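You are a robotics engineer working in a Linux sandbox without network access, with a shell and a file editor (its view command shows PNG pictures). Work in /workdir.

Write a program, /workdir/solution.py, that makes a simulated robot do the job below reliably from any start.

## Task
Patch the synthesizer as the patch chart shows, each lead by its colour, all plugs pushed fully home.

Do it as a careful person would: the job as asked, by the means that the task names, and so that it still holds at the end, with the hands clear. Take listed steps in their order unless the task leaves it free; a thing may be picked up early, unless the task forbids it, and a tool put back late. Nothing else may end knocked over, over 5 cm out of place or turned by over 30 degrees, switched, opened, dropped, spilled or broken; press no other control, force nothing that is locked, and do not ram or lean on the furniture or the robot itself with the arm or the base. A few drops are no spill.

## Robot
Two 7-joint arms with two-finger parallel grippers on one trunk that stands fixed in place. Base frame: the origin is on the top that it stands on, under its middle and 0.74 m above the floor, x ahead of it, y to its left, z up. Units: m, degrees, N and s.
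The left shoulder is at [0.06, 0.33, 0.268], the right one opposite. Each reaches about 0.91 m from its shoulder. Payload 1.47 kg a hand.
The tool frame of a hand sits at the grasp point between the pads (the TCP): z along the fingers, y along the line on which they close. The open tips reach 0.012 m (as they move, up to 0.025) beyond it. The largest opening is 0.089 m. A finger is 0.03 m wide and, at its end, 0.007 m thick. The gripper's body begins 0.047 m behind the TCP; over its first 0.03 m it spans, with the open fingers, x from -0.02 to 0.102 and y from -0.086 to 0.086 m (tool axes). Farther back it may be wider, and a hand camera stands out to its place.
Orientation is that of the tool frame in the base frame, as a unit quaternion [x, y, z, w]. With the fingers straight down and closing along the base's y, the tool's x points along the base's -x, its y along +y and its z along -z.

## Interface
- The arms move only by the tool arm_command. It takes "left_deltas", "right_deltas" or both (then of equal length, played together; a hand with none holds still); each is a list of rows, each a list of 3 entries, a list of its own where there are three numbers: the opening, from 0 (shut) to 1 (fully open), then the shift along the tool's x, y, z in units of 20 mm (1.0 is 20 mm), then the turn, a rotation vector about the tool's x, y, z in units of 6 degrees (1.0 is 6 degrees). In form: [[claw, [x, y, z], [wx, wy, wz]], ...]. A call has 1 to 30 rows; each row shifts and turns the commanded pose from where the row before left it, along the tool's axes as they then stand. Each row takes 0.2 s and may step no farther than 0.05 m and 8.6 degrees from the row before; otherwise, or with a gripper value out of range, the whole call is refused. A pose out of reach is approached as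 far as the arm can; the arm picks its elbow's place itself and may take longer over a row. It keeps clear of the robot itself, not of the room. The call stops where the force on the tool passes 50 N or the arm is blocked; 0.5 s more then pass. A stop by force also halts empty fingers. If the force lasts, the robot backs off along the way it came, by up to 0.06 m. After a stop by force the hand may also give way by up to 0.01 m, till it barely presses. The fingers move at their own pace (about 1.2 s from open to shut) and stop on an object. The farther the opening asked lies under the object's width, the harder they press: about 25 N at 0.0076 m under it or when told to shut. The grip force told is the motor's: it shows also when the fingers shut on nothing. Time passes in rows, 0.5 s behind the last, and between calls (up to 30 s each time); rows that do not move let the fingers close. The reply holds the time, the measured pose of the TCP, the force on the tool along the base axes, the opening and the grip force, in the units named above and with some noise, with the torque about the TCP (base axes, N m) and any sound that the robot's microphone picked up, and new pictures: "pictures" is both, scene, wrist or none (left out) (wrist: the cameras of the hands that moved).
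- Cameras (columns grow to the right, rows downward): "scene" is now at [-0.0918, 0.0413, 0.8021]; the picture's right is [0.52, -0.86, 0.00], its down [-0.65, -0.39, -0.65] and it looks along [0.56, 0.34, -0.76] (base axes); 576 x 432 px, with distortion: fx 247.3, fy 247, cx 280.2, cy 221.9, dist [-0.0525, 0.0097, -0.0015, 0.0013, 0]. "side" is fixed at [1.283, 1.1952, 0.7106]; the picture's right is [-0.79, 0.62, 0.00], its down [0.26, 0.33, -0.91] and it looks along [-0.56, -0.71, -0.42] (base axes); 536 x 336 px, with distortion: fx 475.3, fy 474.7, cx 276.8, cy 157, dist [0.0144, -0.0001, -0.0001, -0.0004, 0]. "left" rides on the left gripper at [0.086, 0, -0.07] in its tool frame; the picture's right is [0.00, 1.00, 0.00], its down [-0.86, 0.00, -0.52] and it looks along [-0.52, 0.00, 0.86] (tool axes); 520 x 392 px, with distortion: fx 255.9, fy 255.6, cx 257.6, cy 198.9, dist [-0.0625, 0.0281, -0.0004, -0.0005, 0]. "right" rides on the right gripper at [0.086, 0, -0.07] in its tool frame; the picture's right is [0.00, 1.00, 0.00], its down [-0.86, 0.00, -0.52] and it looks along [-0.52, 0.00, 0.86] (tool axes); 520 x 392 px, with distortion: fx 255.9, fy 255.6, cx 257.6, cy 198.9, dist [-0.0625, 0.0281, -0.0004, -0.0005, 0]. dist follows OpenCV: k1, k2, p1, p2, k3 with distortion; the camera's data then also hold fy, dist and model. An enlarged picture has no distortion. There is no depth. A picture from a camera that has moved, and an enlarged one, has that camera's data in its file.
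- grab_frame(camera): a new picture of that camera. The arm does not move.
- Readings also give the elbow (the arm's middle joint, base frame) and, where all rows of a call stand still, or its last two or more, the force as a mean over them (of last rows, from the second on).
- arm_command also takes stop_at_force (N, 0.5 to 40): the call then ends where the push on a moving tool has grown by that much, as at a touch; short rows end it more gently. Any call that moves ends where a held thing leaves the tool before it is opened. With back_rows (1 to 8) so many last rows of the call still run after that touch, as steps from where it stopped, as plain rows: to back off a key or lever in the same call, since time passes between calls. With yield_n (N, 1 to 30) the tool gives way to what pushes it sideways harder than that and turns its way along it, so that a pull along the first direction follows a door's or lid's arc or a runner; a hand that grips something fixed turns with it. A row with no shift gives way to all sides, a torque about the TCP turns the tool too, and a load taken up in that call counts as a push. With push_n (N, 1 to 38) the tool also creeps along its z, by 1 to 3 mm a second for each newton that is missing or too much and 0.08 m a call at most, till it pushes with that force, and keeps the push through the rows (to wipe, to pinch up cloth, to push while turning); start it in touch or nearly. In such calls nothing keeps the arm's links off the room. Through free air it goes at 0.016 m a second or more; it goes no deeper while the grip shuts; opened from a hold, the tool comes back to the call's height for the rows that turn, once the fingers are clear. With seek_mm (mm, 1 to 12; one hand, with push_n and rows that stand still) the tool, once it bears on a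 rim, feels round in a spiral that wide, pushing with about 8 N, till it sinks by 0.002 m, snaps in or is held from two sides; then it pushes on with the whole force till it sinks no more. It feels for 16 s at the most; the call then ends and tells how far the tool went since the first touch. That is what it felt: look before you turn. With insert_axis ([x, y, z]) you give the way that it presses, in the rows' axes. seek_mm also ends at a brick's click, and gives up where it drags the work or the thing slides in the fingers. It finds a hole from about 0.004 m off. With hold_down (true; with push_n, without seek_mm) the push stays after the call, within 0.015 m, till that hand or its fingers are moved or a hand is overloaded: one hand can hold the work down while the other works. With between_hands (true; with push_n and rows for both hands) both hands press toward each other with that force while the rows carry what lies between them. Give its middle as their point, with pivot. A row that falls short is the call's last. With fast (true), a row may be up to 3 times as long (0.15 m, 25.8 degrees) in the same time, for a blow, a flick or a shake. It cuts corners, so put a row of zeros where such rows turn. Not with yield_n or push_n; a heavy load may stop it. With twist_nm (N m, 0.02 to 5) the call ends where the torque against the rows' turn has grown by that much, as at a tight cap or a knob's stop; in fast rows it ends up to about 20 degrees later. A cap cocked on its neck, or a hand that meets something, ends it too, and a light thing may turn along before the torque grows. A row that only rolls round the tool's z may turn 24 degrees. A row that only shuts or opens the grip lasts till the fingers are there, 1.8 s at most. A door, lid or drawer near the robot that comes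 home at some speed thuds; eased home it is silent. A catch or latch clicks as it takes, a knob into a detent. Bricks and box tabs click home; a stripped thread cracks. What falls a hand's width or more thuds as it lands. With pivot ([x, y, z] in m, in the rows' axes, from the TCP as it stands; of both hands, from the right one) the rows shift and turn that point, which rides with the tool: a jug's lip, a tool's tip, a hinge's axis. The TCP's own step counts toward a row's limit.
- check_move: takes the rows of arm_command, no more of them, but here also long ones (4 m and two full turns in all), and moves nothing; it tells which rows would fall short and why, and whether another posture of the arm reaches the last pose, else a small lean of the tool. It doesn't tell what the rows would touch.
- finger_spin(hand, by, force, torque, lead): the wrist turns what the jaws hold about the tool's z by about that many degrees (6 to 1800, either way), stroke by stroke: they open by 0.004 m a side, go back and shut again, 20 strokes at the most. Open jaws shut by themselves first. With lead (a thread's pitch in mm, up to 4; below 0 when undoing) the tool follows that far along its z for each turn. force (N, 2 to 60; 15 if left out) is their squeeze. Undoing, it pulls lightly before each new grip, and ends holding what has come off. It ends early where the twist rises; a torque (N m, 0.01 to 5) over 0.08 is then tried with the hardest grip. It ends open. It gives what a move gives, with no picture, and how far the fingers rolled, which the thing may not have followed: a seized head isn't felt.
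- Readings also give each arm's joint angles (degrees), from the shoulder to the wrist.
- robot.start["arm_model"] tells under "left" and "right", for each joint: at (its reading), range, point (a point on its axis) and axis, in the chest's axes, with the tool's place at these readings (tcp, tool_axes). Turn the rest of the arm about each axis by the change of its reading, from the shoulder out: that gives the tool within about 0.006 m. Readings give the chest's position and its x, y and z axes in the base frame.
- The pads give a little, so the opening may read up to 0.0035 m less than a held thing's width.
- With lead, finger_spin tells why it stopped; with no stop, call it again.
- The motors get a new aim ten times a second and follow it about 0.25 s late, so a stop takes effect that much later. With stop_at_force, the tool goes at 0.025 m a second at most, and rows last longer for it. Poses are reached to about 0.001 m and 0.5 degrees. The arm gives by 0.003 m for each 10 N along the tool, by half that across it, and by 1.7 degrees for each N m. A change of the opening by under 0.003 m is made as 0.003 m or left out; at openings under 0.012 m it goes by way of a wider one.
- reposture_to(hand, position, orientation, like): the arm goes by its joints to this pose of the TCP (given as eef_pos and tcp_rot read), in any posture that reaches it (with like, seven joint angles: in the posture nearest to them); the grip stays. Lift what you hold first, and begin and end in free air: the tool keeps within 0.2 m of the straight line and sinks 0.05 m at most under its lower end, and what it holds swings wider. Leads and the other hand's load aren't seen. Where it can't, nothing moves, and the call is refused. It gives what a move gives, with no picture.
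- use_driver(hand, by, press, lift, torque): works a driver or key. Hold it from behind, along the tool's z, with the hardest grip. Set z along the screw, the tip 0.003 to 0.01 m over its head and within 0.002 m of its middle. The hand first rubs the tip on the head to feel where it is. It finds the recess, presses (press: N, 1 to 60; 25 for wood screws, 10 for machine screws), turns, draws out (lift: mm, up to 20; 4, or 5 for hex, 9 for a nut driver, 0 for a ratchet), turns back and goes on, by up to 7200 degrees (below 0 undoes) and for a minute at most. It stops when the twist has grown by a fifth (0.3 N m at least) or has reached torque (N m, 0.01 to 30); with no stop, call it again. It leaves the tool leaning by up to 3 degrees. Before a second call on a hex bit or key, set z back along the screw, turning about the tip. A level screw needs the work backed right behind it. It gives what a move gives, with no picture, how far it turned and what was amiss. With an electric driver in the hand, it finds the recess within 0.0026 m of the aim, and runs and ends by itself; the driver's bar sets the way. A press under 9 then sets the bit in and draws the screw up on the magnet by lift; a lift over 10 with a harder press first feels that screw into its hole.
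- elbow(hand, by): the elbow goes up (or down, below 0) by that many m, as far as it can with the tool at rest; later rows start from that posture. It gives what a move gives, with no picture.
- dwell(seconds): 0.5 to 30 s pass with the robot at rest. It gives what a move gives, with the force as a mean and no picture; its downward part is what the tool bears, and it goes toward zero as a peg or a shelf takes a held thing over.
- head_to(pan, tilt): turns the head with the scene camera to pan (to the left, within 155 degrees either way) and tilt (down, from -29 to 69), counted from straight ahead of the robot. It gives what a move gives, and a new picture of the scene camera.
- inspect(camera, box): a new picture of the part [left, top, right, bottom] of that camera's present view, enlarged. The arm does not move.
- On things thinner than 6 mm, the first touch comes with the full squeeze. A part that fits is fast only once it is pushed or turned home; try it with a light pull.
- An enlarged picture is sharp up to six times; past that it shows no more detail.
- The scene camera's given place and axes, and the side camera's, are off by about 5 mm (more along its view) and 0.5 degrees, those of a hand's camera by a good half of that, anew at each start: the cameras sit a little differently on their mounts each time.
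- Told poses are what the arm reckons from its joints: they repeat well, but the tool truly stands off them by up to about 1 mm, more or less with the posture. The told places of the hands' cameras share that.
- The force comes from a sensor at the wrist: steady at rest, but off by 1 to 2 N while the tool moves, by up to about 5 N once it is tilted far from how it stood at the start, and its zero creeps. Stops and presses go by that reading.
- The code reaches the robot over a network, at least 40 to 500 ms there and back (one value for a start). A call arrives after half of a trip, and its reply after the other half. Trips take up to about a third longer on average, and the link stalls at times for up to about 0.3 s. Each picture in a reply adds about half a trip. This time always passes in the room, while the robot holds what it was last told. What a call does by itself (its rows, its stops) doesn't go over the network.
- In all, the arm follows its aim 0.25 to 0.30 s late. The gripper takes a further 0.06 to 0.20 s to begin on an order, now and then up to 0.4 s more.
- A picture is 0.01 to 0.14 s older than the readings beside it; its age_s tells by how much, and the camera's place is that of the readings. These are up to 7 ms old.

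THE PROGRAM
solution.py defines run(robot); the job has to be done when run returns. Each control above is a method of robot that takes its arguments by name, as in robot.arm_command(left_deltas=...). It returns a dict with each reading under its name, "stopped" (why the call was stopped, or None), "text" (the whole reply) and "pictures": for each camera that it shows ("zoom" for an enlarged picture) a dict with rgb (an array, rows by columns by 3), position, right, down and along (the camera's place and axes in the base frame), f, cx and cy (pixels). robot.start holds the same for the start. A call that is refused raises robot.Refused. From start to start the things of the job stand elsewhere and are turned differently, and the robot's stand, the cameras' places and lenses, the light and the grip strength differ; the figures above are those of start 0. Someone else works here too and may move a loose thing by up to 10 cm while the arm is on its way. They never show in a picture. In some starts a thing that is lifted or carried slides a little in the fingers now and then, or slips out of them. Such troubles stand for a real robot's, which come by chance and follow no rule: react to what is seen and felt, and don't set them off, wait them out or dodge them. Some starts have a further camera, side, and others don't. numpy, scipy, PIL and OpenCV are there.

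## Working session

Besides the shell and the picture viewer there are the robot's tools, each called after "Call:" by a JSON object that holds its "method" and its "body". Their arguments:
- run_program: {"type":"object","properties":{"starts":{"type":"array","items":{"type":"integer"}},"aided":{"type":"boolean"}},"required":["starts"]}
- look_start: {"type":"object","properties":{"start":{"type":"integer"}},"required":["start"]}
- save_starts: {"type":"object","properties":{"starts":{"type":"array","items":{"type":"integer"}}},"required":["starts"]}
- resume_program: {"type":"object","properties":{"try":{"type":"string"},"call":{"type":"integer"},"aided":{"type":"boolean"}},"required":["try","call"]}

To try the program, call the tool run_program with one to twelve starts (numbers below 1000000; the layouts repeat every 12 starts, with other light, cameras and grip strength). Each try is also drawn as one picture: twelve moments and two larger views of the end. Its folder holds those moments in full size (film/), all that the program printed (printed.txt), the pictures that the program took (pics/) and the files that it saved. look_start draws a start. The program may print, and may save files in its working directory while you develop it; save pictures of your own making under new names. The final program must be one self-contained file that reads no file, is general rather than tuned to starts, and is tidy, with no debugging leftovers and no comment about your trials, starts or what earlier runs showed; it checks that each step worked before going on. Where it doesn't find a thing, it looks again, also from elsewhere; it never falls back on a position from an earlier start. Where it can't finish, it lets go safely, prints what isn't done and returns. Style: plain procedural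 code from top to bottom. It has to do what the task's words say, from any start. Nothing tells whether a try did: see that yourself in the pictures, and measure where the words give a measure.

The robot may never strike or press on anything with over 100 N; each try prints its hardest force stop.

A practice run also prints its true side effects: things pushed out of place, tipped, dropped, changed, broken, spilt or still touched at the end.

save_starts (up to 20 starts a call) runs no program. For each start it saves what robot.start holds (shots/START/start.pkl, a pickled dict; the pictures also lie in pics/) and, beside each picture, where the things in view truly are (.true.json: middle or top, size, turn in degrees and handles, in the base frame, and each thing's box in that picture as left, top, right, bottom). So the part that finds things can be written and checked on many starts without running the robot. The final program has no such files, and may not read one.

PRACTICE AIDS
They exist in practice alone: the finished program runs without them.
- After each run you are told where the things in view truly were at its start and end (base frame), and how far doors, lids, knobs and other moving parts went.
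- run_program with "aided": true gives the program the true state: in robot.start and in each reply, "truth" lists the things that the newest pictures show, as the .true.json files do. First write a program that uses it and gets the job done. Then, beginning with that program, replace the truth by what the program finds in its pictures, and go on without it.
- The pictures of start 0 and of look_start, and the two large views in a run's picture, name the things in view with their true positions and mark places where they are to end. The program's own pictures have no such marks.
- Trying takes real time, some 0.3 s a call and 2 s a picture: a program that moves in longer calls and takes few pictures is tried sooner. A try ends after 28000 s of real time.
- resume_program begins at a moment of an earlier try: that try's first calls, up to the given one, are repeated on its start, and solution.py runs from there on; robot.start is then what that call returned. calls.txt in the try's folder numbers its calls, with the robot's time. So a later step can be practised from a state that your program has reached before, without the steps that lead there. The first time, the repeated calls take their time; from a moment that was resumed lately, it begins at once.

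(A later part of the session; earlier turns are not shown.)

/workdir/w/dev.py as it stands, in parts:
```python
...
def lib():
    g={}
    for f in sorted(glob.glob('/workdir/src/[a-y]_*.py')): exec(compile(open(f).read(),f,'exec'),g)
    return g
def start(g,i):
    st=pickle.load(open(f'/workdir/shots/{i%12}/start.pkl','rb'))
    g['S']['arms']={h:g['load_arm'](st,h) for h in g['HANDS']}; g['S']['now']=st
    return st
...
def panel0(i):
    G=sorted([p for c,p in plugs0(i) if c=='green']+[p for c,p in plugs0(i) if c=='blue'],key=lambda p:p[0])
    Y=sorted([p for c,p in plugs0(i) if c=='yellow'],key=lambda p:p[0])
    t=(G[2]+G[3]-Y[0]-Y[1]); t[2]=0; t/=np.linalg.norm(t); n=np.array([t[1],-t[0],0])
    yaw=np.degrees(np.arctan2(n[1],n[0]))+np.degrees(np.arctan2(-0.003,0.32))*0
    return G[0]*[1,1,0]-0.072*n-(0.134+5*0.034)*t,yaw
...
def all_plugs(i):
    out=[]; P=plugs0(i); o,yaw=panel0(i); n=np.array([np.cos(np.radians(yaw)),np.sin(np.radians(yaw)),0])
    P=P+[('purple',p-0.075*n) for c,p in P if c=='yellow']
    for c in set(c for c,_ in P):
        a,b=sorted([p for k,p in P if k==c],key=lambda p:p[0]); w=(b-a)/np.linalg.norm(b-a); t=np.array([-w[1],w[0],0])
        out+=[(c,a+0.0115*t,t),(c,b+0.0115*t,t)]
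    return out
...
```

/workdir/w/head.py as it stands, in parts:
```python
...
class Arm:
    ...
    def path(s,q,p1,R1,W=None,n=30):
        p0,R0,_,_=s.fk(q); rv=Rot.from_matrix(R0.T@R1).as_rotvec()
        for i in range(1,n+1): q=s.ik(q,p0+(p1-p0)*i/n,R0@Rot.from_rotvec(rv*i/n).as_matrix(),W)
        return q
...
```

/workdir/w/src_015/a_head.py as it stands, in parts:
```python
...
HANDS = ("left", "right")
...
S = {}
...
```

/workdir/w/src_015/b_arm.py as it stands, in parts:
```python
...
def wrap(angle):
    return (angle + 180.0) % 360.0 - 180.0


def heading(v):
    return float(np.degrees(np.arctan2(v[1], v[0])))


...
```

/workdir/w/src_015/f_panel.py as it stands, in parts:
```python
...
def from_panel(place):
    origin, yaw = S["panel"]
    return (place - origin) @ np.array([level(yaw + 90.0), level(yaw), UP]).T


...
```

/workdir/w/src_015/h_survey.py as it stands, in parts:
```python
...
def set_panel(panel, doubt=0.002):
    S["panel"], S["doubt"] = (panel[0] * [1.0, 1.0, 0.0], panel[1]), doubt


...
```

```bash
cd /workdir; cat src/j_handle.py; cat w/dev.py w/rep.py w/sp.py w/t22.py
```

```text
# ---------------------------------------------------------------- handling plugs

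def sight(hand, plug, within):
    """The plug as the hand's camera shows it now, and an enlarged view of it."""
    view = photo(hand)
    found = [other for other in plugs_in(view, plug["colour"], plug["centre"][2]) if is_loose(other, view)]
    found = [other for other in found if np.linalg.norm(other["centre"] - plug["centre"]) < within]
    if not found:
        raise Setback(f"the {plug['colour']} plug is not where it was seen")
    plug = min(found, key=lambda other: np.linalg.norm(other["centre"] - plug["centre"]))
    return plug, close_up(hand, view, [plug["centre"] + way * 0.035 for way in map(level, range(0, 360, 90))])


def cable_beside(view, plug):
    """Whether a cable lies where the fingertips will go."""
    side = unit(np.cross(UP, plug["axis"]))
    across = np.r_[np.arange(-0.023, -0.0105, 0.001), np.arange(0.011, 0.0235, 0.001)]
    places = grid(plug["centre"] - 0.004 * UP, plug["axis"], side, np.arange(-0.012, 0.022, 0.001), across)
    return sum((sample(view, purity(view, colour), places, -1) > 0.03).sum() for colour in COLOURS) > 15


def aim_at(hand, plug, tilt):
    """Hover over a plug and measure it from two places."""
    for _ in range(3):
        swing(hand, grip_posture(hand, plug, tilt))
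        set_grip(hand, GRIP_OPENING)
        guess = plug
        plug, far = sight(hand, guess, 0.025)
        if plug["axis"] @ guess["axis"] > 0.93:
            break
    p, R = grip_pose(plug, tilt)
    glide(hand, p + 0.05 * UP, R)
    plug, near = sight(hand, plug, 0.015)
    plug = fit_plug(plug, [far, near], (1.0, 0.01, 5.0, 6.0))
    crowded = cable_beside(near, plug)
    log("aim", plug["centre"], heading(plug["axis"]), "pitch", np.degrees(plug["axis"][2]), plug["match"], "crowded" * bool(crowded))  #DEV
    ground = min(LYING_HEIGHTS, key=lambda height: abs(height + 0.001 - plug["centre"][2]))
    if plug["centre"][2] < ground + 0.005:
        plug = dict(plug, axis=level(heading(plug["axis"])))
        for _ in range(2):
            height = ground + max(BARREL_ENDS[1] * abs(plug["axis"][2]), -PIN_TIP * plug["axis"][2] - 0.0038)
            plug["centre"] = at_height(near, project(near, plug["centre"]), height)[0]
            plug = fit_plug(plug, [near], (1.0, 0.00005, 5.0, 4.0))
        log("rest", plug["centre"], heading(plug["axis"]), "pitch", np.degrees(plug["axis"][2]), plug["match"])  #DEV
    if plug["match"] < 0.6:
        raise Setback(f"the {plug['colour']} plug is not seen clearly")
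    return dict(plug, lift=max(ground + 0.0025 - plug["centre"][2], 0.0) if crowded else 0.0)


def holds_plug(hand):
    return 0.012 < grip_width(hand) < 0.0155


def look_at_held(hand):
    """Measure how the plug sits in the fingers."""
    held = S["held"]
    if not holds_plug(hand):
        raise Setback(f"the {held['colour']} plug is not in the fingers")
    view = from_tool(enlarged(hand, [170, 205, 346, 337]), *pose(hand))
    S["held"] = fit_plug(held, [view], (0.00001, 0.0002, 0.01, 2.0), sides=False)
    log("held", S["held"]["centre"] * 1e3, np.degrees(S["held"]["axis"][2]), S["held"]["match"], np.abs(S["held"]["misses"]).max() * 1e3, "was", held["centre"] * 1e3, np.degrees(held["axis"][2]))  #DEV


def sits_well():
    """Whether the held plug is clearly seen to stand out far enough, and straight enough, to be pushed home."""
    centre, axis = S["held"]["centre"], S["held"]["axis"]
    corner = np.array([-FINGER_CORNER[0], 0.0, FINGER_TIP if axis[2] < 0 else -0.01])
    return (S["held"]["match"] > 0.6 and -0.2 < axis[2] < 0.3 and 0.008 < centre[2] < 0.0255
            and 0.001 < (corner - centre) @ axis - COLLAR < 0.016)


def take(hand, plug, p, R):
    """Come down on a plug, shut the fingers and see how it sits."""
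    line_up(hand, p + 0.03 * UP, R)
    glide(hand, p, R, step=0.01, stop_at_force=6.0)
    if np.linalg.norm(pose(hand)[0] - p) > 0.004:
        raise Setback(f"the fingers do not get down to the {plug['colour']} plug")
    set_grip(hand, 0.0)
    p, R = pose(hand)
    S["held"] = {"hand": hand, "colour": plug["colour"], "jack": plug.get("jack"),
                 "centre": (plug["centre"] - p) @ R * [1.0, 0.0, 1.0], "axis": unit(plug["axis"] @ R * [1.0, 0.0, 1.0])}
    look_at_held(hand)


def pick_up(hand, plug, tilt):
    plug = aim_at(hand, plug, tilt)
    p, R = grip_pose(plug, tilt)
    take(hand, plug, p + plug["lift"] * UP, R)


def carry(hand, p, R=None, **options):
    """Move with a plug in the fingers, which must not catch anywhere or be lost."""
    if glide(hand, p, R, **options)["stopped"] or not holds_plug(hand):
        raise Setback(f"the {S['held']['colour']} lead has caught or slipped")


def hang_and_lay(hand, way):
    """Lift the whole lead by the held plug, and let it down along a way, so that the other plug comes to lie."""
    yaw = S["panel"][1]
    start = pose(hand)[0]
    carry(hand, np.r_[start[:2], 0.22], stop_at_force=7.0)
    stations = [np.r_[start[:2], 0.46], way[0]]
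    if from_panel(start)[1] < 0.03:
        stations.insert(1, np.array([way[0][0], start[1], 0.48]))
    for station in stations:
        swing(hand, leaning_posture(hand, station, yaw))
        if not holds_plug(hand):
            raise Setback(f"the {S['held']['colour']} lead has slipped")
    call("dwell", seconds=2.0)
    for place in way[1:]:
        carry(hand, *forward(hand, leaning_posture(hand, place, yaw))[:2], step=0.02)


def put_down(hand, near):
    """Lay the held plug on a clear part of the table near a place, or else where the hand is, and let go."""
    yaw, colour = S["panel"][1], S["held"]["colour"]
    steps = np.arange(-0.12, 0.121, 0.02)
    places = grid(near * [1.0, 1.0, 0.0] + 0.03 * UP, level(yaw + 90.0), level(yaw), steps, steps).reshape(-1, 3)
    places = [place for place in places if 0.09 < from_panel(place)[1] < 0.16]
    for place in sorted(places, key=lambda place: clutter(place, colour) + 4.0 * np.linalg.norm(place - near))[:12]:
        p, R = level_pose(place + PIN_TIP * level(yaw), yaw)
        joints = best_posture(hand, np.r_[p[:2], CARRY_HEIGHT], R, (p, R))
        if joints is not None:
            rise(hand, 0.14)
            swing(hand, joints)
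            break
    p = pose(hand)[0]
    glide(hand, np.r_[p[:2], LYING_HEIGHTS[0] + GRIP_DEPTH], step=0.006, stop_at_force=3.0)
    let_go(hand)


def let_go(hand):
    set_grip(hand, max(RELEASE_OPENING, grip_width(hand) + 0.005))
    S["held"] = None
    p, R = pose(hand)
    glide(hand, p - 0.03 * R[:, 2], step=0.01)


# ---------------------------------------------------------------- putting plugs in

def held_tip():
    p, R = pose(S["held"]["hand"])
    return p + R @ (S["held"]["centre"] + PIN_TIP * S["held"]["axis"])


def depth():
    """How far the held plug's pin has gone past the mouths of the jacks."""
    return -from_panel(held_tip())[1]


def new_track(hand, p, R):
    """A line for a hand to go in on, and what it feels there with no load on it."""
    return {"hand": hand, "p": p, "R": R, "force": force(hand), "torque": torque(hand), "push": 0.0, "snapped": False}


def nudge(track, inward):
    """Step the held plug toward the panel: on its track at first, and as the jack leads it once it is in one.

    A hand that braces the case presses back nearly as hard as the plug is pushed.
    """
    hand, out = track["hand"], level(S["panel"][1])
    p, R = pose(hand)
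    load = force(hand) - track["force"]
    shift, spin = 0.6 * (track["p"] - p) + 0.00012 * load, 0.8 * turn_between(R, track["R"])
    if depth() > 0.004:
        arm = p - (held_tip() + 0.5 * depth() * out)
        twist = torque(hand) - track["torque"] + np.cross(arm, load)
        twist = np.clip(twist - (twist @ out) * out, -0.4, 0.4)
        shift, spin = 0.00014 * load + np.cross(np.radians(2.5 * twist), arm), 2.5 * twist @ R
        strain = np.linalg.norm(np.cross(load, out)) / 4.0 + np.linalg.norm(twist) / 0.3
        inward *= np.clip(1.6 - strain, 0.2, 1.0) if inward > 0 else 1.0
        log("twist", twist, strain)  #DEV
    rows = {hand + "_deltas": [row(hand, (shift - (shift @ out + inward) * out) @ R, spin)]}
    if S["brace"]:
        other = OTHER[hand]
        lack = max(track["push"] + 2500.0 * inward - 4.0, 0.5) - (S["brace"]["force"] - force(other)) @ out
        rows[other + "_deltas"] = [row(other, np.clip(0.0003 * lack, -0.003, 0.002) * out @ pose(other)[1])]
    reply = call("arm_command", **rows)
    track["push"] = (force(hand) - track["force"]) @ out
    track["snapped"] |= "snap" in reply["text"]
    log("push", depth() * 1e3, track["push"], (from_panel(pose(hand)[0]) - from_panel(track["p"]))[::2] * 1e3, (force(hand) - track["force"])[1:], (S["brace"]["force"] - force(OTHER[hand])) @ out if S["brace"] else 0.0, turn_between(track["R"], pose(hand)[1]))  #DEV
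    if reply["stopped"]:
        raise Setback("a hand was stopped while the plug went in")


def find_hole(hand, jack, roll):
    """Bring the held plug down before its jack and feel its tip into the hole."""
    sight_panel(hand)
    carry(hand, *jack_pose(jack, roll, 0.014), stop_at_force=5.0)
    for higher in (0.0, 0.003, -0.003):
        if jack not in jack_sightings(sight_panel(hand), S["panel"]):
            raise Setback(f"jack {jack + 1} is not seen")
        look_at_held(hand)
        if not sits_well():
            raise Setback("the plug has slid in the fingers")
        p, R = jack_pose(jack, roll, 0.008)
        p, out = p + higher * UP, level(S["panel"][1])
        glide(hand, p, R, step=0.01)
        track = new_track(hand, p, R)
        for _ in range(20):
            if track["push"] < 3.5 and depth() < 0.006:
                nudge(track, 0.001 if abs(depth()) < 0.003 else 0.002)
        log("HOLE", jack, hand, roll, higher, "depth", depth() * 1e3, track["push"], (from_panel(pose(hand)[0]) - from_panel(p))[::2] * 1e3)  #DEV
        if depth() < 0.005:
            play(hand, [row(hand)] * 3, push_n=6.0, seek_mm=4.0, insert_axis=[float(v) for v in -out @ R])
            log("SEEK", jack, "depth", depth() * 1e3, (from_panel(pose(hand)[0]) - from_panel(p))[::2] * 1e3, turn_between(R, pose(hand)[1]), force(hand) - track["force"])  #DEV
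        if depth() > 0.0055:
            return track
        glide(hand, pose(hand)[0] + (0.014 + depth()) * out, R, step=0.005)
    raise Setback(f"the plug does not enter jack {jack + 1}")


def brace(hand, jack):
    """Set a hand's shut fingers against the back of the case, behind a jack."""
    found = brace_posture(hand, jack)
    if found is None:
        raise Setback("the back of the case is out of reach")
    p, R, joints = found
    set_grip(hand, 0.0)
    swing(hand, joints)
    glide(hand, p + 0.055 * UP, R)
    S["brace"] = {"hand": hand, "force": force(hand)}
    if glide(hand, p, R, step=0.01, stop_at_force=6.0)["stopped"]:
        raise Setback("the bracing hand has met something")
    touched = glide(hand, p + 0.025 * level(S["panel"][1]), step=0.003, stop_at_force=4.0)["stopped"]
    log("BRACE", jack * PITCH, from_panel(pose(hand)[0]), force(hand))  #DEV
    if not touched:
        raise Setback("the back of the case is not felt")


def unbrace():
    hand, S["brace"] = S["brace"]["hand"], None
    glide(hand, pose(hand)[0] - 0.008 * level(S["panel"][1]))
    rise(hand, 0.19)


def push_home(track, jack):
    """Brace the case, push the plug in till it snaps home, take the load off, let go and look."""
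    hand, pin = track["hand"], COLLAR - PIN_TIP
    brace(OTHER[hand], jack)
    for _ in range(60):
        snapped = track["snapped"]
        nudge(track, 0.002 if track["push"] < 5.0 else 0.0012)
        if snapped or track["push"] > 36.0 or depth() > pin + 0.005:
            break
    log("PUSHED", track["snapped"], (pin - depth()) * 1e3, track["push"])  #DEV
    for _ in range(8):
        if track["push"] > 3.0:
            nudge(track, -0.00022 * track["push"])
    let_go(hand)
    unbrace()
    glide(hand, pose(hand)[0] + 0.035 * UP + 0.02 * level(S["panel"][1]))
    proud = stands_out(hand, jack)
    if track["snapped"] and (proud is None or proud < 0.003) or S["unsure"][jack] and proud is not None and proud < 0.002:
        del S["unsure"][jack]


def stands_out(hand, jack):
    """How far the plug in a jack stands out beyond its seat, as a hand's camera above it shows; or None."""
    view = sight_panel(hand)
    barrel, out = on_panel(jack * PITCH, -COLLAR, JACK_HEIGHT), level(S["panel"][1])
    view = close_up(hand, view, [barrel - 0.02 * out, barrel + 0.05 * out], 15)
    fits = [fit_plug({"colour": S["home"][jack], "centre": barrel + more * out, "axis": out}, [view],
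                     (1.0, 0.00005, 5.0, 0.1)) for more in (0.0, 0.007, 0.014, 0.021)]
    plug = max(fits, key=lambda plug: plug["match"])
    log("SEAT", jack, (from_panel(plug["centre"]) - from_panel(barrel)) * 1e3, plug["match"])  #DEV
    return float((plug["centre"] - barrel) @ out) if plug["match"] > 0.6 else None


def patch(hand, jack):
    """Take the held plug to its jack and push it home."""
    reach = jack_posture(hand, jack)
    if reach is None or not sits_well():
        return put_down(hand, on_panel(jack * PITCH, 0.12, 0.0))
    swing(hand, reach[1])
    track = find_hole(hand, jack, reach[0])
    S["held"]["jack"], S["home"][jack], S["unsure"][jack] = jack, S["held"]["colour"], 0
    push_home(track, jack)


def hover_over(jack):
    """Bring a hand above a jack, the other one being out of the way; which hand it is and its roll."""
    for hand in sorted(HANDS, key=lambda hand: -SIDE[hand] * on_panel(jack * PITCH, 0.0, 0.0)[1]):
        park(OTHER[hand])
        reach = jack_posture(hand, jack)
        if reach is not None:
            swing(hand, reach[1])
            return hand, reach[0]
    raise Setback(f"jack {jack + 1} is out of reach")


def press_again(jack):
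    """Take a new grip on a plug that may not be home and push it again; if it has come out, it counts as loose."""
    S["unsure"][jack] += 1
    hand, roll = hover_over(jack)
    set_grip(hand, GRIP_OPENING)
    proud = stands_out(hand, jack)
    if proud is None:
        colour = S["home"].pop(jack)
        if jack in jack_sightings(photo(hand), S["panel"]):
            del S["unsure"][jack]
        else:
            S["home"][jack] = colour
        raise Setback(f"the plug in jack {jack + 1} is not seen")
    out = level(S["panel"][1])
    set_grip(hand, RELEASE_OPENING)
    take(hand, {"colour": S["home"][jack], "jack": jack, "axis": out,
                "centre": on_panel(jack * PITCH, proud - COLLAR, JACK_HEIGHT)},
         *jack_pose(jack, roll, proud - COLLAR + PIN_TIP))
    push_home(new_track(hand, *pose(hand)), jack)


import sys,pickle,glob,json,numpy as np,cv2
from PIL import Image
np.set_printoptions(precision=4,suppress=True,linewidth=220)
def lib():
    g={}
    for f in sorted(glob.glob('/workdir/src/[a-y]_*.py')): exec(compile(open(f).read(),f,'exec'),g)
    return g
def start(g,i):
    st=pickle.load(open(f'/workdir/shots/{i%12}/start.pkl','rb'))
    g['S']['arms']={h:g['load_arm'](st,h) for h in g['HANDS']}; g['S']['now']=st
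    return st
def load(path):
    path=path[:-4] if path.endswith('.png') else path
    p=json.load(open(path+'.json'))
    for k in ('position','right','down','along','dist'):
        if k in p: p[k]=np.array(p[k],float)
    p['rgb']=np.array(Image.open(path+'.png').convert('RGB'))
    return p
def sheet(ims,cols,out,scale=1.0):
    ims=[cv2.resize(np.ascontiguousarray(i),None,fx=scale,fy=scale,interpolation=cv2.INTER_AREA if scale<1 else cv2.INTER_CUBIC) for i in ims]
    ims=[np.dstack([i]*3) if i.ndim==2 else i for i in ims]
    h=max(i.shape[0] for i in ims); w=max(i.shape[1] for i in ims)
    ims=[np.pad(i,((0,h-i.shape[0]),(0,w-i.shape[1]),(0,0))) for i in ims]
    while len(ims)%cols: ims.append(ims[0]*0)
    Image.fromarray(np.vstack([np.hstack(ims[i:i+cols]) for i in range(0,len(ims),cols)]).astype(np.uint8)).save(out)
def pics(run,i):
    return [f for f in sorted(glob.glob(f'/workdir/runs/{run:03d}_start{i}/pics/*.png')) if '/000_' not in f]
def truth0(i):
    out={}
    for f in glob.glob(f'/workdir/shots/{i%12}/pics/*.true.json'):
        d=json.load(open(f))
        for t in (d if isinstance(d,list) else d.get('things',d)):
            out[(t['name'],tuple(t.get('centre',[0,0,0])))]=t
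    return list(out.values())
def plugs0(i):
    return [(t['name'].split()[0],np.array(t['centre'])) for t in truth0(i) if 'plug' in t['name']]
def panel0(i):
    G=sorted([p for c,p in plugs0(i) if c=='green']+[p for c,p in plugs0(i) if c=='blue'],key=lambda p:p[0])
    Y=sorted([p for c,p in plugs0(i) if c=='yellow'],key=lambda p:p[0])
    t=(G[2]+G[3]-Y[0]-Y[1]); t[2]=0; t/=np.linalg.norm(t); n=np.array([t[1],-t[0],0])
    yaw=np.degrees(np.arctan2(n[1],n[0]))+np.degrees(np.arctan2(-0.003,0.32))*0
    return G[0]*[1,1,0]-0.072*n-(0.134+5*0.034)*t,yaw
def tool_of(v):
    a=np.array([[0,1,0],[-0.8564,0,-0.5163],[-0.5163,0,0.8564]])
    R=np.array([v['right'],v['down'],v['along']]).T@a
    return v['position']-R@[0.086,0,-0.07],R
def all_plugs(i):
    out=[]; P=plugs0(i); o,yaw=panel0(i); n=np.array([np.cos(np.radians(yaw)),np.sin(np.radians(yaw)),0])
    P=P+[('purple',p-0.075*n) for c,p in P if c=='yellow']
    for c in set(c for c,_ in P):
        a,b=sorted([p for k,p in P if k==c],key=lambda p:p[0]); w=(b-a)/np.linalg.norm(b-a); t=np.array([-w[1],w[0],0])
        out+=[(c,a+0.0115*t,t),(c,b+0.0115*t,t)]
    return out
def pics(run,i):
    import os
    fs=[f for f in glob.glob(f'/workdir/runs/{run:03d}_start{i}/pics/*.png') if '/000_' not in f]
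    return sorted(fs,key=lambda f:int(os.path.basename(f).split('_')[0]))
import sys,re,glob,numpy as np
run=int(sys.argv[1]); starts=sys.argv[2].split(',') if len(sys.argv)>2 else [d.split('start')[1] for d in sorted(glob.glob(f'runs/{run:03d}_start*'))]
num=lambda s:[float(v) for v in re.findall(r'-?\d+\.?\d*(?:e-?\d+)?',s)]
for s in starts:
    print('==',s); line=''; peak=0
    for l in open(f'runs/{run:03d}_start{s}/log.txt'):
        t,key,*rest=l.split(None,2); r=rest[0].strip() if rest else ''
        if key=='JOB':
            if line: print(line)
            w=r.split(); line='%4.0f %s %s%s'%(float(t),w[0][:3],w[1][0],w[2]); peak=0; held=0
        elif key=='aim': n=num(r); line+=' z%.1f p%.0f%s'%(n[2]*1e3,n[4],' CR'*('crowded' in r))
        elif key=='rest': n=num(r); line+='/%.1f'%n[4]
        elif key=='held': n=num(r); line+=' h(%.1f %.1f %.1f)'%(n[0],n[2],n[3])
        elif key=='HOLE': n=num(r.split('depth')[1]); line+=' H%.1f(%.1f %.1f)'%(n[0],n[2],n[3])
        elif key=='SEEK': n=num(r); line+=' SEEK%.1f(%.1f %.1f)'%(n[1],n[2],n[3])
        elif key=='push': peak=max(peak,num(r)[1])
        elif key=='PUSHED': n=num(r); line+=' %s%.1f pk%.0f'%('snap' if 'True' in r else 'NOSNAP',n[0],peak); peak=0
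        elif key=='SEAT': n=num(r); line+=' seat%.1f%s'%(n[2],'' if n[4]>0.8 else '(m%.1f)'%n[4])
        elif key in('SETBACK','SYNTH','NOTE'): line+=' !'+key[:3]+' '+r[:70]
        elif key[0]=='#' and 'stopped' in r and 'as much as was asked' not in r and 'sank' not in r: line+=' !STOP'+key
    print(line)
import sys; sys.path.insert(0,'/workdir/w')
from dev import *
run=int(sys.argv[1]); ims=[]
for a in sys.argv[4:]:
    s,k=a.split(':'); ims.append(np.array(Image.open(pics(run,int(s))[int(k)]).convert('RGB')))
sheet(ims,int(sys.argv[2]),'/workdir/w/a.png',float(sys.argv[3]))
import sys,time; sys.path.insert(0,'w')
from dev import *
g=lib(); g['log']=lambda *a: 0; globals().update(g)
def cable(a,b,n=400):
    return a+np.linspace(0,1,n)[:,None]*(b-a)
for i in range(12):
    st=start(g,i); S.update(home={},tried=[],held=None)
    S['now']=dict(st)
    for h in HANDS: S['now'][h+'_joint angles']=next(postures(h,np.array([0.42,0.46*SIDE[h],0.3]),tool_down(0)))
    S['jacks'],S['chart']=read_chart(load(pics(11,108+i)[11])); set_panel(panel0(i))
    loose={c:[dict(colour=c,centre=p,axis=t,likeness=3.5) for k,p,t in all_plugs(i) if k==c] for c in COLOURS}
    S['clutter']={c:np.vstack([np.vstack([cable(p['centre'],p['centre']+0.17*p['axis'],170),cable(p['centre']-0.012*p['axis'],p['centre']+0.012*p['axis'],80)]) for p in loose[c]]) for c in COLOURS}
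    out=[]; t0=time.time()
    while loose:
        c=next_lead(loose); P=loose.pop(c); j=choose_job(P)
        w=from_panel(j['way'][0]) if j['way'] else [9,9]; w2=from_panel(j['way'][-1]) if j['way'] else [9,9]
        out.append('%s %s%s%s b%d (%.2f %.2f)'%(c[:3],j['hand'][0],j['jack'],' t%d'%j['tilt'] if j['tilt'] else '',bend(j['plug'],P),w[0]+0.03*np.sign(w2[0]-w[0]),w[1]+0.07))
        a,b=np.array(S['jacks'][c])*PITCH; far=0.04+(0.32-(b-a))/2
        S['clutter'][c]=np.vstack([cable(on_panel(a,0.04,0),on_panel(a+0.02,far,0),140),cable(on_panel(b,0.04,0),on_panel(b-0.02,far,0),140),cable(on_panel(a,far,0),on_panel(b,far,0),int(1000*(b-a)))])
        for k in S['jacks'][c]: S['home'][k]=c
    print(i,S['panel'][0][:2].round(2),' | '.join(out),round(time.time()-t0,1))
```

View /workdir/start0/pics/000_side.png

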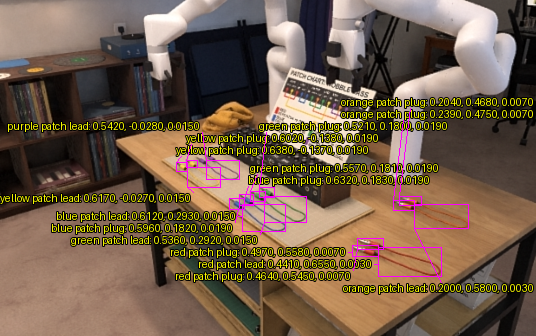

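```bash
cd /workdir; ls runs | tr '\n' ' '; ls runs/015_start116 runs/015_start116/film; python3 w/rep.py 15 108,110,111,113,114 | cut -c1-260 | head -90
```

```text
002_start0 003_start0 004_start0 005_start0 006_start0 007_start0 008_start0 008_start12 008_start24 009_start0 009_start1 009_start10 009_start11 009_start2 009_start3 009_start4 009_start5 009_start6 009_start7 009_start8 009_start9 010_start0 010_start3 011_start108 011_start109 011_start110 011_start111 011_start112 011_start113 011_start114 011_start115 011_start116 011_start117 011_start118 011_start119 012_start120 012_start124 013_start120 013_start124 014_start108 014_start109 014_start110 014_start111 014_start112 014_start113 014_start114 014_start115 015_start108 015_start109 015_start110 015_start111 015_start112 015_start113 015_start114 015_start115 015_start116 015_start117 015_start118 015_start119 016_start116 017_start116 runs/015_start116:
calls.txt
film
film.png
log.txt
pics
printed.txt
solution.py
truth.txt

runs/015_start116/film:
00_0s.png
01_42s.png
02_96s.png
03_153s.png
04_226s.png
05_342s.png
06_460s.png
07_592s.png
08_726s.png
09_830s.png
10_997s.png
11_1150s.png
== 108
  31 gre l5 z18.0 p1/1.9 h(-4.5 20.6 -1.0) h(-3.5 20.6 -0.9) H7.6(0.2 -0.8) snap1.7 pk13 seat1.0
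 124 gre l7 z16.9 p-1/1.3 h(-5.8 20.2 -0.5) h(-5.9 20.2 0.1) H6.4(-0.4 -0.4) snap0.2 pk22 seat0.9
 207 blu l3 z19.3 p3/1.4 h(-3.9 20.6 -1.2) h(-2.8 20.6 -1.0) H7.1(0.3 -0.2) snap1.2 pk16 seat-0.1
 303 blu l4 z16.3 p-2/0.9 h(-4.7 19.6 -0.3) h(-4.5 19.6 -0.5) H7.5(0.4 -0.4) snap1.4 pk9 seat0.6
 378 pur l11 z19.0 p2/1.7 h(-5.3 20.0 -1.3) h(-4.0 20.0 -1.5) H6.2(0.3 -0.1) snap1.7 pk20 seat0.1
 477 pur l9 z19.8 p1/0.7 h(-6.4 20.1 0.1) h(-5.3 20.2 0.3) H7.6(0.1 -0.4) snap1.0 pk17 seat0.8
 558 ora l6 z6.1 p1/1.0 h(-5.2 20.1 -0.9) !SET the left arm finds no way: it found no way there; nothing moved
 598 ora l6 z5.9 p0/1.1 h(-4.8 20.9 -1.1) !SET the left arm finds no way: it found no way there; nothing moved
 640 yel r8 z19.3 p1/0.3 h(-6.3 20.0 0.5) h(-4.7 20.0 0.3) H7.5(-0.2 -0.0) snap-0.1 pk19 seat0.2
 739 yel r1 z21.4 p7/5.6 h(-5.1 21.2 -5.7) h(-4.9 21.1 -5.5) H8.2(0.4 0.2) snap-1.7 pk21 seat-0.3
 818 red l0 z6.9 p1/1.1 h(-5.0 20.6 -0.7) !SET the left arm finds no way: it found no way there; nothing moved
 856 ora l6 z5.9 p0/1.0 h(-5.2 20.6 -0.3) !SET the left arm finds no way: it found no way there; nothing moved
 896 ora l6 z5.6 p0 CR/1.2 h(-5.8 22.8 -0.8) !SET the left arm finds no way: it found no way there; nothing moved
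 962 red l0 z6.7 p4/4.4 h(-4.3 20.2 -4.4) !SET the left arm finds no way: it found no way there; nothing moved
1021 red l2 z5.0 p-1/1.0 h(-4.9 19.5 -0.7) !SET the left arm finds no way: it found no way there; nothing moved
1083 red l2 z8.4 p8/7.8 h(-4.7 20.7 -7.4) !SET the left arm finds no way: it found no way there; nothing moved
1142 red l2 z7.5 p8/8.3 h(-5.5 21.0 -8.1) !SET the left arm finds no way: it found no way there; nothing moved
1214 red l0 z6.9 p2/2.2 h(-4.1 19.9 -2.0) !SET the left arm finds no way: it found no way there; nothing moved
1307 red l0 z8.0 p6/6.3 h(-3.9 20.5 -6.1) !SET the left arm finds no way: it found no way there; nothing moved
1367 red l0 z8.2 p8/8.2 h(-4.8 20.7 -7.9) !SET the left arm finds no way: it found no way there; nothing moved
1430 red l0 z8.2 p8/8.1 h(-4.6 21.3 -7.8) !SET the left arm finds no way: it found no way there; nothing moved
1489 red l0 z7.4 p7/8.1 h(-5.0 20.5 -7.6) !SET the left arm finds no way: it found no way there; nothing moved
1588 ora l6 z6.4 p0 CR/0.8 h(-4.9 22.9 -0.8) !SET the left arm finds no way: it found no way there; nothing moved
1651 red l0 z8.3 p8/7.9 h(-4.9 20.7 -7.7) !SET the left arm finds no way: it found no way there; nothing moved
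1745 ora l6 z6.4 p1 CR/1.3 h(-4.9 23.9 -0.8) !SET the left arm finds no way: it found no way there; nothing moved
1840 ora l6 z6.0 p1 CR/1.1 h(-4.9 23.7 -0.5) h(-4.4 23.7 -0.8) H6.3(-0.2 -0.3) snap1.8 pk23 seat1.4
1938 ora l10 z16.8 p1/3.1 h(-3.9 20.1 -3.5) h(-3.5 20.1 -3.6) H7.5(0.4 -0.2) snap0.7 pk21 seat-0.0
2043 red l0 z8.2 p8/8.0 h(-4.4 21.1 -7.9) !SET the left arm finds no way: it found no way there; nothing moved
2101 red l0 z6.5 p7/8.1 h(-4.3 21.1 -7.8) !SET the left arm finds no way: it found no way there; nothing moved
2160 red l0 z7.0 p1/1.5 h(-5.2 20.3 -0.7) !SET the left arm finds no way: it found no way there; nothing moved
2218 red l0 z6.4 p1/1.3 h(-4.7 19.8 -1.5) !SET the left arm finds no way: it found no way there; nothing moved
2279 red l0 z6.4 p1/1.3 h(-4.6 20.3 -1.1) !SET the left arm finds no way: it found no way there; nothing moved
2336 red l2 z6.8 p2/1.8 h(-4.3 19.9 -1.6) h(-4.6 19.9 -0.6) H7.5(-0.0 -0.1) snap0.1 pk13 seat-0.6
2427 red l0 z11.7 p1 CR/-1.3 !SET the red plug is not seen clearly
2443 red l0 z16.5 p-1/1.1 h(-5.2 20.3 -1.1) !SET the left arm did not get there !SYN MOVED (array([ 0.35000497, -0.23420866,  0.        ]), -35.0) (array([
2479 red r0 !SET the red plug is not where it was seen
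2490 red l0 !SET a place is out of the left arm's reach
2563 red r0 !SET the red plug is not where it was seen
2633 red r0 z34.4 p0 CR !SET the red plug is not seen clearly
2705 red r0 z36.7 p-6 CR h(-7.8 20.3 22.8) !SET the red lead has caught or slipped
== 110
  32 gre l5 z17.3 p-1/0.3 h(-5.0 19.9 0.1) h(-4.8 19.9 0.3) H6.1(0.2 0.2) snap1.3 pk19 seat0.9
 126 gre l7 z18.3 p0/0.9 h(-5.6 20.3 -0.4) h(-6.8 20.3 -0.3) H8.1(-0.1 -0.3) snap0.2 pk16 seat-0.1
 207 blu l3 z18.2 p-0/0.1 h(-4.9 19.8 -0.2) h(-4.8 19.8 0.2) H7.9(0.0 0.3) snap0.8 pk18 seat0.3
 302 blu l4 z17.6 p-1/0.4 h(-4.8 20.1 -0.3) h(-5.1 20.1 -0.4) H7.8(-0.2 -0.2) snap0.9 pk16 seat0.5
 380 pur r11 z19.0 p-0/-0.4 h(-5.6 19.3 1.3) h(-5.9 19.3 0.8) H7.5(0.0 0.3) snap0.3 pk10 seat-0.2
 476 pur l9 z18.0 p-1/0.1 h(-5.2 19.7 0.5) h(-4.9 19.7 0.2) H6.3(0.1 0.1) snap0.2 pk25 seat0.1
 561 yel r8 z18.5 p-1/-0.5 h(-5.3 20.1 0.8) h(-5.9 20.1 0.8) H7.8(0.3 0.3) snap-0.4 pk16 seat-0.5
 657 yel r1 z19.0 p5/6.1 h(-5.6 20.1 -5.8) h(-5.9 20.1 -6.1) H7.7(-0.3 0.3) !SET the left arm did not get there seat22.1 h(-4.6 20.1 0.8) !STOP#649 !SET the left arm did not get there seat24.9 h(-3.4 20.2 1.3) !STOP#670 !SET the bracing hand has met something 
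 787 ora l6 z7.3 p-0/-0.6 h(-5.7 20.1 1.0) !SET the left arm finds no way: it found no way there; nothing moved
 826 ora l6 !SET the left arm finds no way: it found no way there; nothing moved
 840 red l2 z5.8 p-1/-0.2 h(-5.0 19.5 0.1) !SET the left arm finds no way: it found no way there; nothing moved
 878 red l2 z5.4 p-2/-0.2 h(-5.2 20.5 0.3) !SET the left arm finds no way: it found no way there; nothing moved !STOP#772
 933 ora l6 z5.3 p-2/-0.4 h(-4.5 22.2 0.9) !SET the left arm finds no way: it found no way there; nothing moved
 974 ora l6 !SET the orange plug is not where it was seen
 986 ora l6 z5.5 p-2/-0.6 h(-5.1 21.9 0.8) !SET the left arm finds no way: it found no way there; nothing moved
1082 red r2 !SET the red plug is not where it was seen
1151 red r2 !SET the red plug is not where it was seen
1224 red l2 !SET the left arm finds no way: it found no way there; nothing moved
1283 red r2 !SET the red plug is not where it was seen
1351 red l2 !SET the left arm finds no way: it found no way there; nothing moved
1411 red r2 !SET the red plug is not where it was seen
1480 red l2 !SET the left arm finds no way: it found no way there; nothing moved
1538 red r2 !SET the red plug is not where it was seen
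1607 red l2 !SET the left arm finds no way: it found no way there; nothing moved
1665 red r2 !SET the red plug is not where it was seen
1734 red l2 !SET the left arm finds no way: it found no way there; nothing moved
1793 red r2 !SET the red plug is not where it was seen
1858 red l2 !SET the left arm finds no way: it found no way there; nothing moved
1916 red r2 !SET the red plug is not where it was seen
== 111
  36 gre l5 z19.5 p1/0.5 h(-5.2 19.4 -0.3) h(-4.5 19.4 -0.4) H6.9(0.1 -0.4) snap0.1 pk24 seat0.1
 148 gre l7 z18.3 p0/0.7 h(-5.3 20.3 -0.1) h(-4.7 20.3 0.1) H6.8(0.3 0.1) snap-0.0 pk21 seat0.6
 244 blu l3 z18.0 p-0/0.8 h(-4.2 20.6 -0.6) h(-3.8 20.5 0.3) H8.3(0.3 0.1) snap0.6 pk13 seat0.3
 349 blu l4 z18.3 p-0 CR/0.5 h(-5.4 23.3 0.3) h(-5.4 23.3 0.7) H7.6(0.3 -0.4) snap0.6 pk13 seat0.5
 436 pur l9 z18.0 p-0/0.7 h(-5.1 19.0 -0.5) h(-4.3 19.0 -0.3) H7.1(0.6 -0.2) snap0.5 pk13 seat0.1
 542 pur l11 z18.1 p-0/0.6 h(-4.3 20.5 -0.9) h(-3.8 20.5 -0.0) H6.9(0.0 0.4) snap0.4 pk15 seat0.0
 633 yel r8 z18.9 p-0/-0.4 h(-5.0 19.6 0.6) h(-5.1 19.6 0.7) H8.1(-0.3 0.8) snap-1.0 pk11 seat-0.7
 738 yel r1 z18.9 p6/6.9 h(-5.2 20.4 -6.3) h(-5.2 20.4 -6.9) H6.3(-0.3 0.2) snap-1.1 pk23 seat-0.8
 834 ora l6 z6.2 p-0/0.3 h(-5.2 19.8 -0.5) h(-5.1 19.8 -0.0) H7.6(0.6 0.3) snap0.4 pk15 seat1.0
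 944 ora l10 z18.1 p-0/0.2 h(-5.7 20.7 0.1) h(-5.5 20.7 0.7) H7.2(0.1 0.2) snap-0.2 pk16 seat0.1
1035 red l0 z7.1 p1/0.2 h(-5.4 20.2 0.4) !SET the left arm finds no way: it found no way there; nothing moved
1105 red l0 z6.8 p3/3.7 h(-5.7 20.8 -3.0) h(-5.8 20.8 -3.3) H7.1(0.1 -0.0) snap0.1 pk11 seat-0.2
1204 red l2 z31.1 p7 CR !SET the red plug is not in the fingers
1227 red r2 z23.2 p6 CR/8.3 !SET the red plug is not seen clearly
1310 red l2 z21.0 p9 CR/8.2 h(-3.9 21.8 -7.7) !SET the red lead has caught or slipped !SYN MOVED (array([ 0.46215937, -0.10794252,  0.        ]), -7.0) (array([ 
1342 red l2 !SET the red plug is not where it was seen
1357 red r2 z19.7 p15 CR/13.0 !SET the fingers do not get down to the red plug
1440 red l2 z21.3 p11 CR/13.0 !SET the fingers do not get down to the red plug
```

View /workdir/runs/015_start116/film.png

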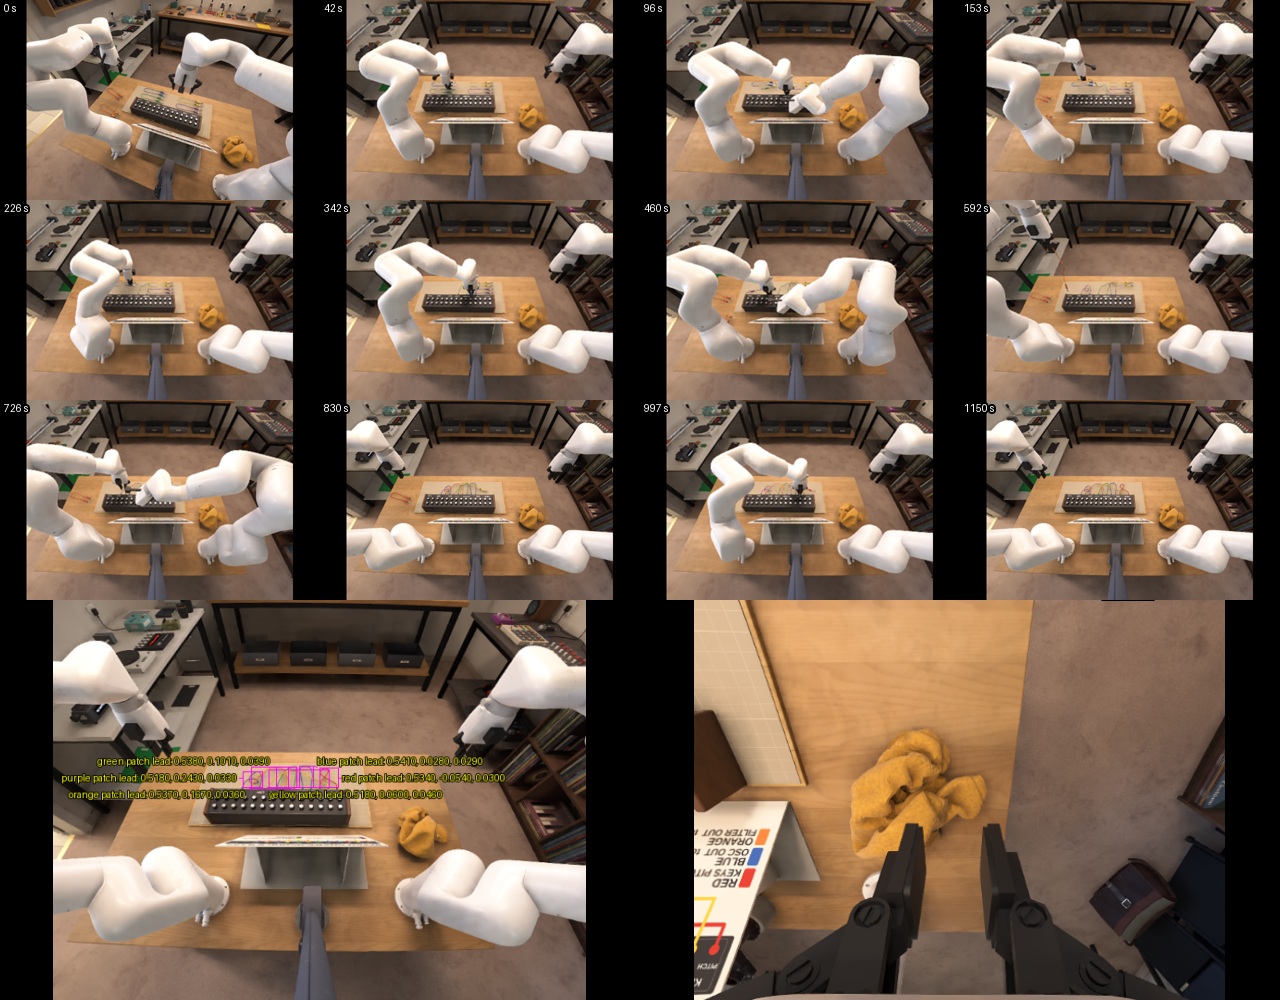

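```bash
cd /workdir; cat > w/t40.py <<'E'
import sys; sys.path.insert(0,'w')
from dev import *
g=lib(); g['log']=lambda *a: 0; globals().update(g)
for i in range(12):
    st=start(g,i); set_panel(panel0(i))
    print(i,S['panel'][0][:2].round(3),round(S['panel'][1],1),'flip',[S['arms'][h]['flipped'] for h in HANDS],' '.join('%s(%.2f %.2f %d)'%(c[:1],p[0],p[1],heading(t)) for c,p,t in sorted(all_plugs(i),key=lambda a:a[0]) if c in('red','orange')))
st=start(g,0)
for h in HANDS: print(S['arms'][h]['range'].tolist()); print(S['arms'][h]['points']); print(S['arms'][h]['axes'])
set_panel(panel0(0))
for c,p,t in sorted(all_plugs(0),key=lambda a:a[0]): print(c,from_panel(p),round(wrap(heading(t)-S['panel'][1])))
E
python3 w/t40.py; for s in 108 109 110 111 112 113 114 115 116 117 118 119; do grep -m1 '#1 ' runs/015_start$s/log.txt | cut -c1-150; done
```

```text
0 [ 0.455 -0.125] 1.1 flip [False, False] o(0.20 0.48 101) o(0.24 0.49 101) r(0.46 0.56 111) r(0.49 0.57 111)
1 [ 0.456 -0.216] 4.5 flip [False, False] o(0.20 0.37 106) o(0.23 0.38 106) r(0.41 0.43 123) r(0.44 0.45 123)
2 [ 0.443 -0.243] -1.8 flip [False, False] o(0.20 0.42 80) o(0.23 0.41 80) r(0.41 0.40 109) r(0.45 0.41 109)
3 [ 0.442 -0.115] -3.2 flip [False, False] o(0.24 0.54 109) o(0.27 0.55 109) r(0.44 0.56 102) r(0.47 0.56 102)
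4 [ 0.453 -0.296] 2.3 flip [False, False] o(0.31 0.38 65) o(0.35 0.37 65) r(0.46 0.40 63) r(0.50 0.38 63)
5 [ 0.428 -0.116] -1.3 flip [True, False] o(0.23 0.53 109) o(0.27 0.54 109) r(0.44 0.59 85) r(0.48 0.59 85)
6 [ 0.439 -0.109] 0.5 flip [False, False] o(0.26 0.53 93) o(0.29 0.53 93) r(0.46 0.55 97) r(0.50 0.55 97)
7 [ 0.444 -0.235] -0.2 flip [False, False] o(0.32 0.42 72) o(0.35 0.41 72) r(0.40 0.49 86) r(0.43 0.49 86)
8 [ 0.429 -0.094] 0.2 flip [False, False] o(0.25 0.51 78) o(0.28 0.50 78) r(0.41 0.58 70) r(0.45 0.56 70)
9 [ 0.449 -0.102] -2.3 flip [False, False] o(0.23 0.51 86) o(0.26 0.50 86) r(0.45 0.59 85) r(0.49 0.59 85)
10 [ 0.454 -0.29 ] -1.4 flip [False, False] o(0.27 0.30 75) o(0.30 0.29 75) r(0.42 0.37 101) r(0.46 0.38 101)
11 [ 0.447 -0.231] -0.2 flip [False, False] o(0.24 0.43 118) o(0.27 0.44 118) r(0.43 0.45 88) r(0.47 0.45 88)
[[-175.0, 175.0], [-116.0, 118.0], [-175.0, 175.0], [-3.0, 181.0], [-175.0, 175.0], [-95.0, 178.0], [-175.0, 175.0]]
[[0.0599 0.3299 0.2681]
 [0.0599 0.3299 0.2681]
 [0.0364 0.5906 0.3999]
 [0.0715 0.5755 0.4359]
 [0.2997 0.3655 0.6005]
 [0.2997 0.3655 0.6005]
 [0.3473 0.3061 0.5036]]
[[ 0.      0.     -1.    ]
 [ 0.996   0.0897  0.    ]
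 [ 0.0801 -0.8896 -0.4496]
 [ 0.7395  0.3555 -0.5716]
 [-0.5953  0.7419 -0.3087]
 [ 0.78    0.6257 -0.0003]
 [-0.0003  0.0008  1.    ]]
[[-175.0, 175.0], [-116.0, 118.0], [-175.0, 175.0], [-3.0, 181.0], [-175.0, 175.0], [-95.0, 178.0], [-175.0, 175.0]]
[[ 0.0599 -0.3301  0.2681]
 [ 0.0599 -0.3301  0.2681]
 [ 0.0971 -0.3283  0.5588]
 [ 0.1458 -0.3469  0.5527]
 [ 0.4502 -0.468   0.4264]
 [ 0.4502 -0.468   0.4264]
 [ 0.5204 -0.4973  0.3294]]
[[ 0.      0.      1.    ]
 [-0.0477  0.9989  0.    ]
 [ 0.1268  0.0061  0.9919]
 [ 0.3509  0.9351 -0.0506]
 [ 0.7676 -0.3181 -0.5564]
 [ 0.3805  0.9248 -0.0038]
 [-0.0009 -0.0037 -1.    ]]
blue [0.3161 0.1469 0.019 ] 91
blue [0.3164 0.1829 0.019 ] 91
green [0.3155 0.0719 0.019 ] 91
green [0.3158 0.1079 0.019 ] 91
orange [ 0.6092 -0.2416  0.007 ] 100
orange [ 0.6156 -0.2065  0.007 ] 100
purple [-0.004   0.0719  0.019 ] 91
purple [-0.0036  0.1079  0.019 ] 91
red [0.6808 0.0178 0.007 ] 110
red [0.6932 0.0511 0.007 ] 110
yellow [-0.004   0.1469  0.019 ] 91
yellow [-0.0036  0.1829  0.019 ] 91
   3.5    #1 rep L [0.4198, 0.4602, 0.2999] [47, -34, -51, 122, -26, 81, 4] F [0.1, 0.1, -0.1] 0.0888  
   3.8    #1 rep L [0.4197, 0.4603, 0.2999] [46, -34, -51, 122, -26, 81, 4] F [-0.4, -0.3, -0.4] 0.0887  
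   3.7    #1 rep L [0.4201, 0.46, 0.3001] [-127, 39, 125, 122, -31, 84, 8] F [0.2, -0.4, 0.3] 0.0887  
   3.6    #1 rep L [0.4204, 0.4599, 0.2999] [46, -35, -51, 122, -27, 81, 5] F [-0.2, 0.1, 0.7] 0.089  
   3.7    #1 rep L [0.4199, 0.4596, 0.2999] [46, -35, -51, 122, -27, 81, 5] F [-0.1, 0.2, 0.1] 0.0887  
   3.8    #1 rep L [0.4192, 0.4607, 0.3] [-127, 39, 125, 122, -31, 84, 8] F [0.2, 0.2, 0.0] 0.089  
   3.5    #1 rep L [0.4203, 0.4601, 0.2994] [47, -34, -52, 122, -26, 81, 4] F [-0.2, 0.3, 0.2] 0.0888  
   3.6    #1 rep L [0.4195, 0.4604, 0.3] [46, -34, -51, 122, -27, 82, 4] F [-0.2, -0.3, 0.2] 0.0888  
   3.8    #1 rep L [0.4196, 0.46, 0.3003] [46, -34, -51, 122, -26, 81, 4] F [0.2, -0.1, -0.2] 0.0888  
   4.1    #1 rep L [0.4196, 0.4603, 0.2999] [46, -34, -51, 122, -26, 81, 4] F [0.0, -0.1, 0.2] 0.0888  
   3.6    #1 rep L [0.4193, 0.46, 0.3004] [46, -35, -51, 122, -26, 81, 4] F [0.0, 0.5, 0.1] 0.0888  
   4.2    #1 rep L [0.4205, 0.4598, 0.3002] [46, -34, -51, 122, -26, 81, 4] F [0.3, 0.0, 0.1] 0.0889  
```

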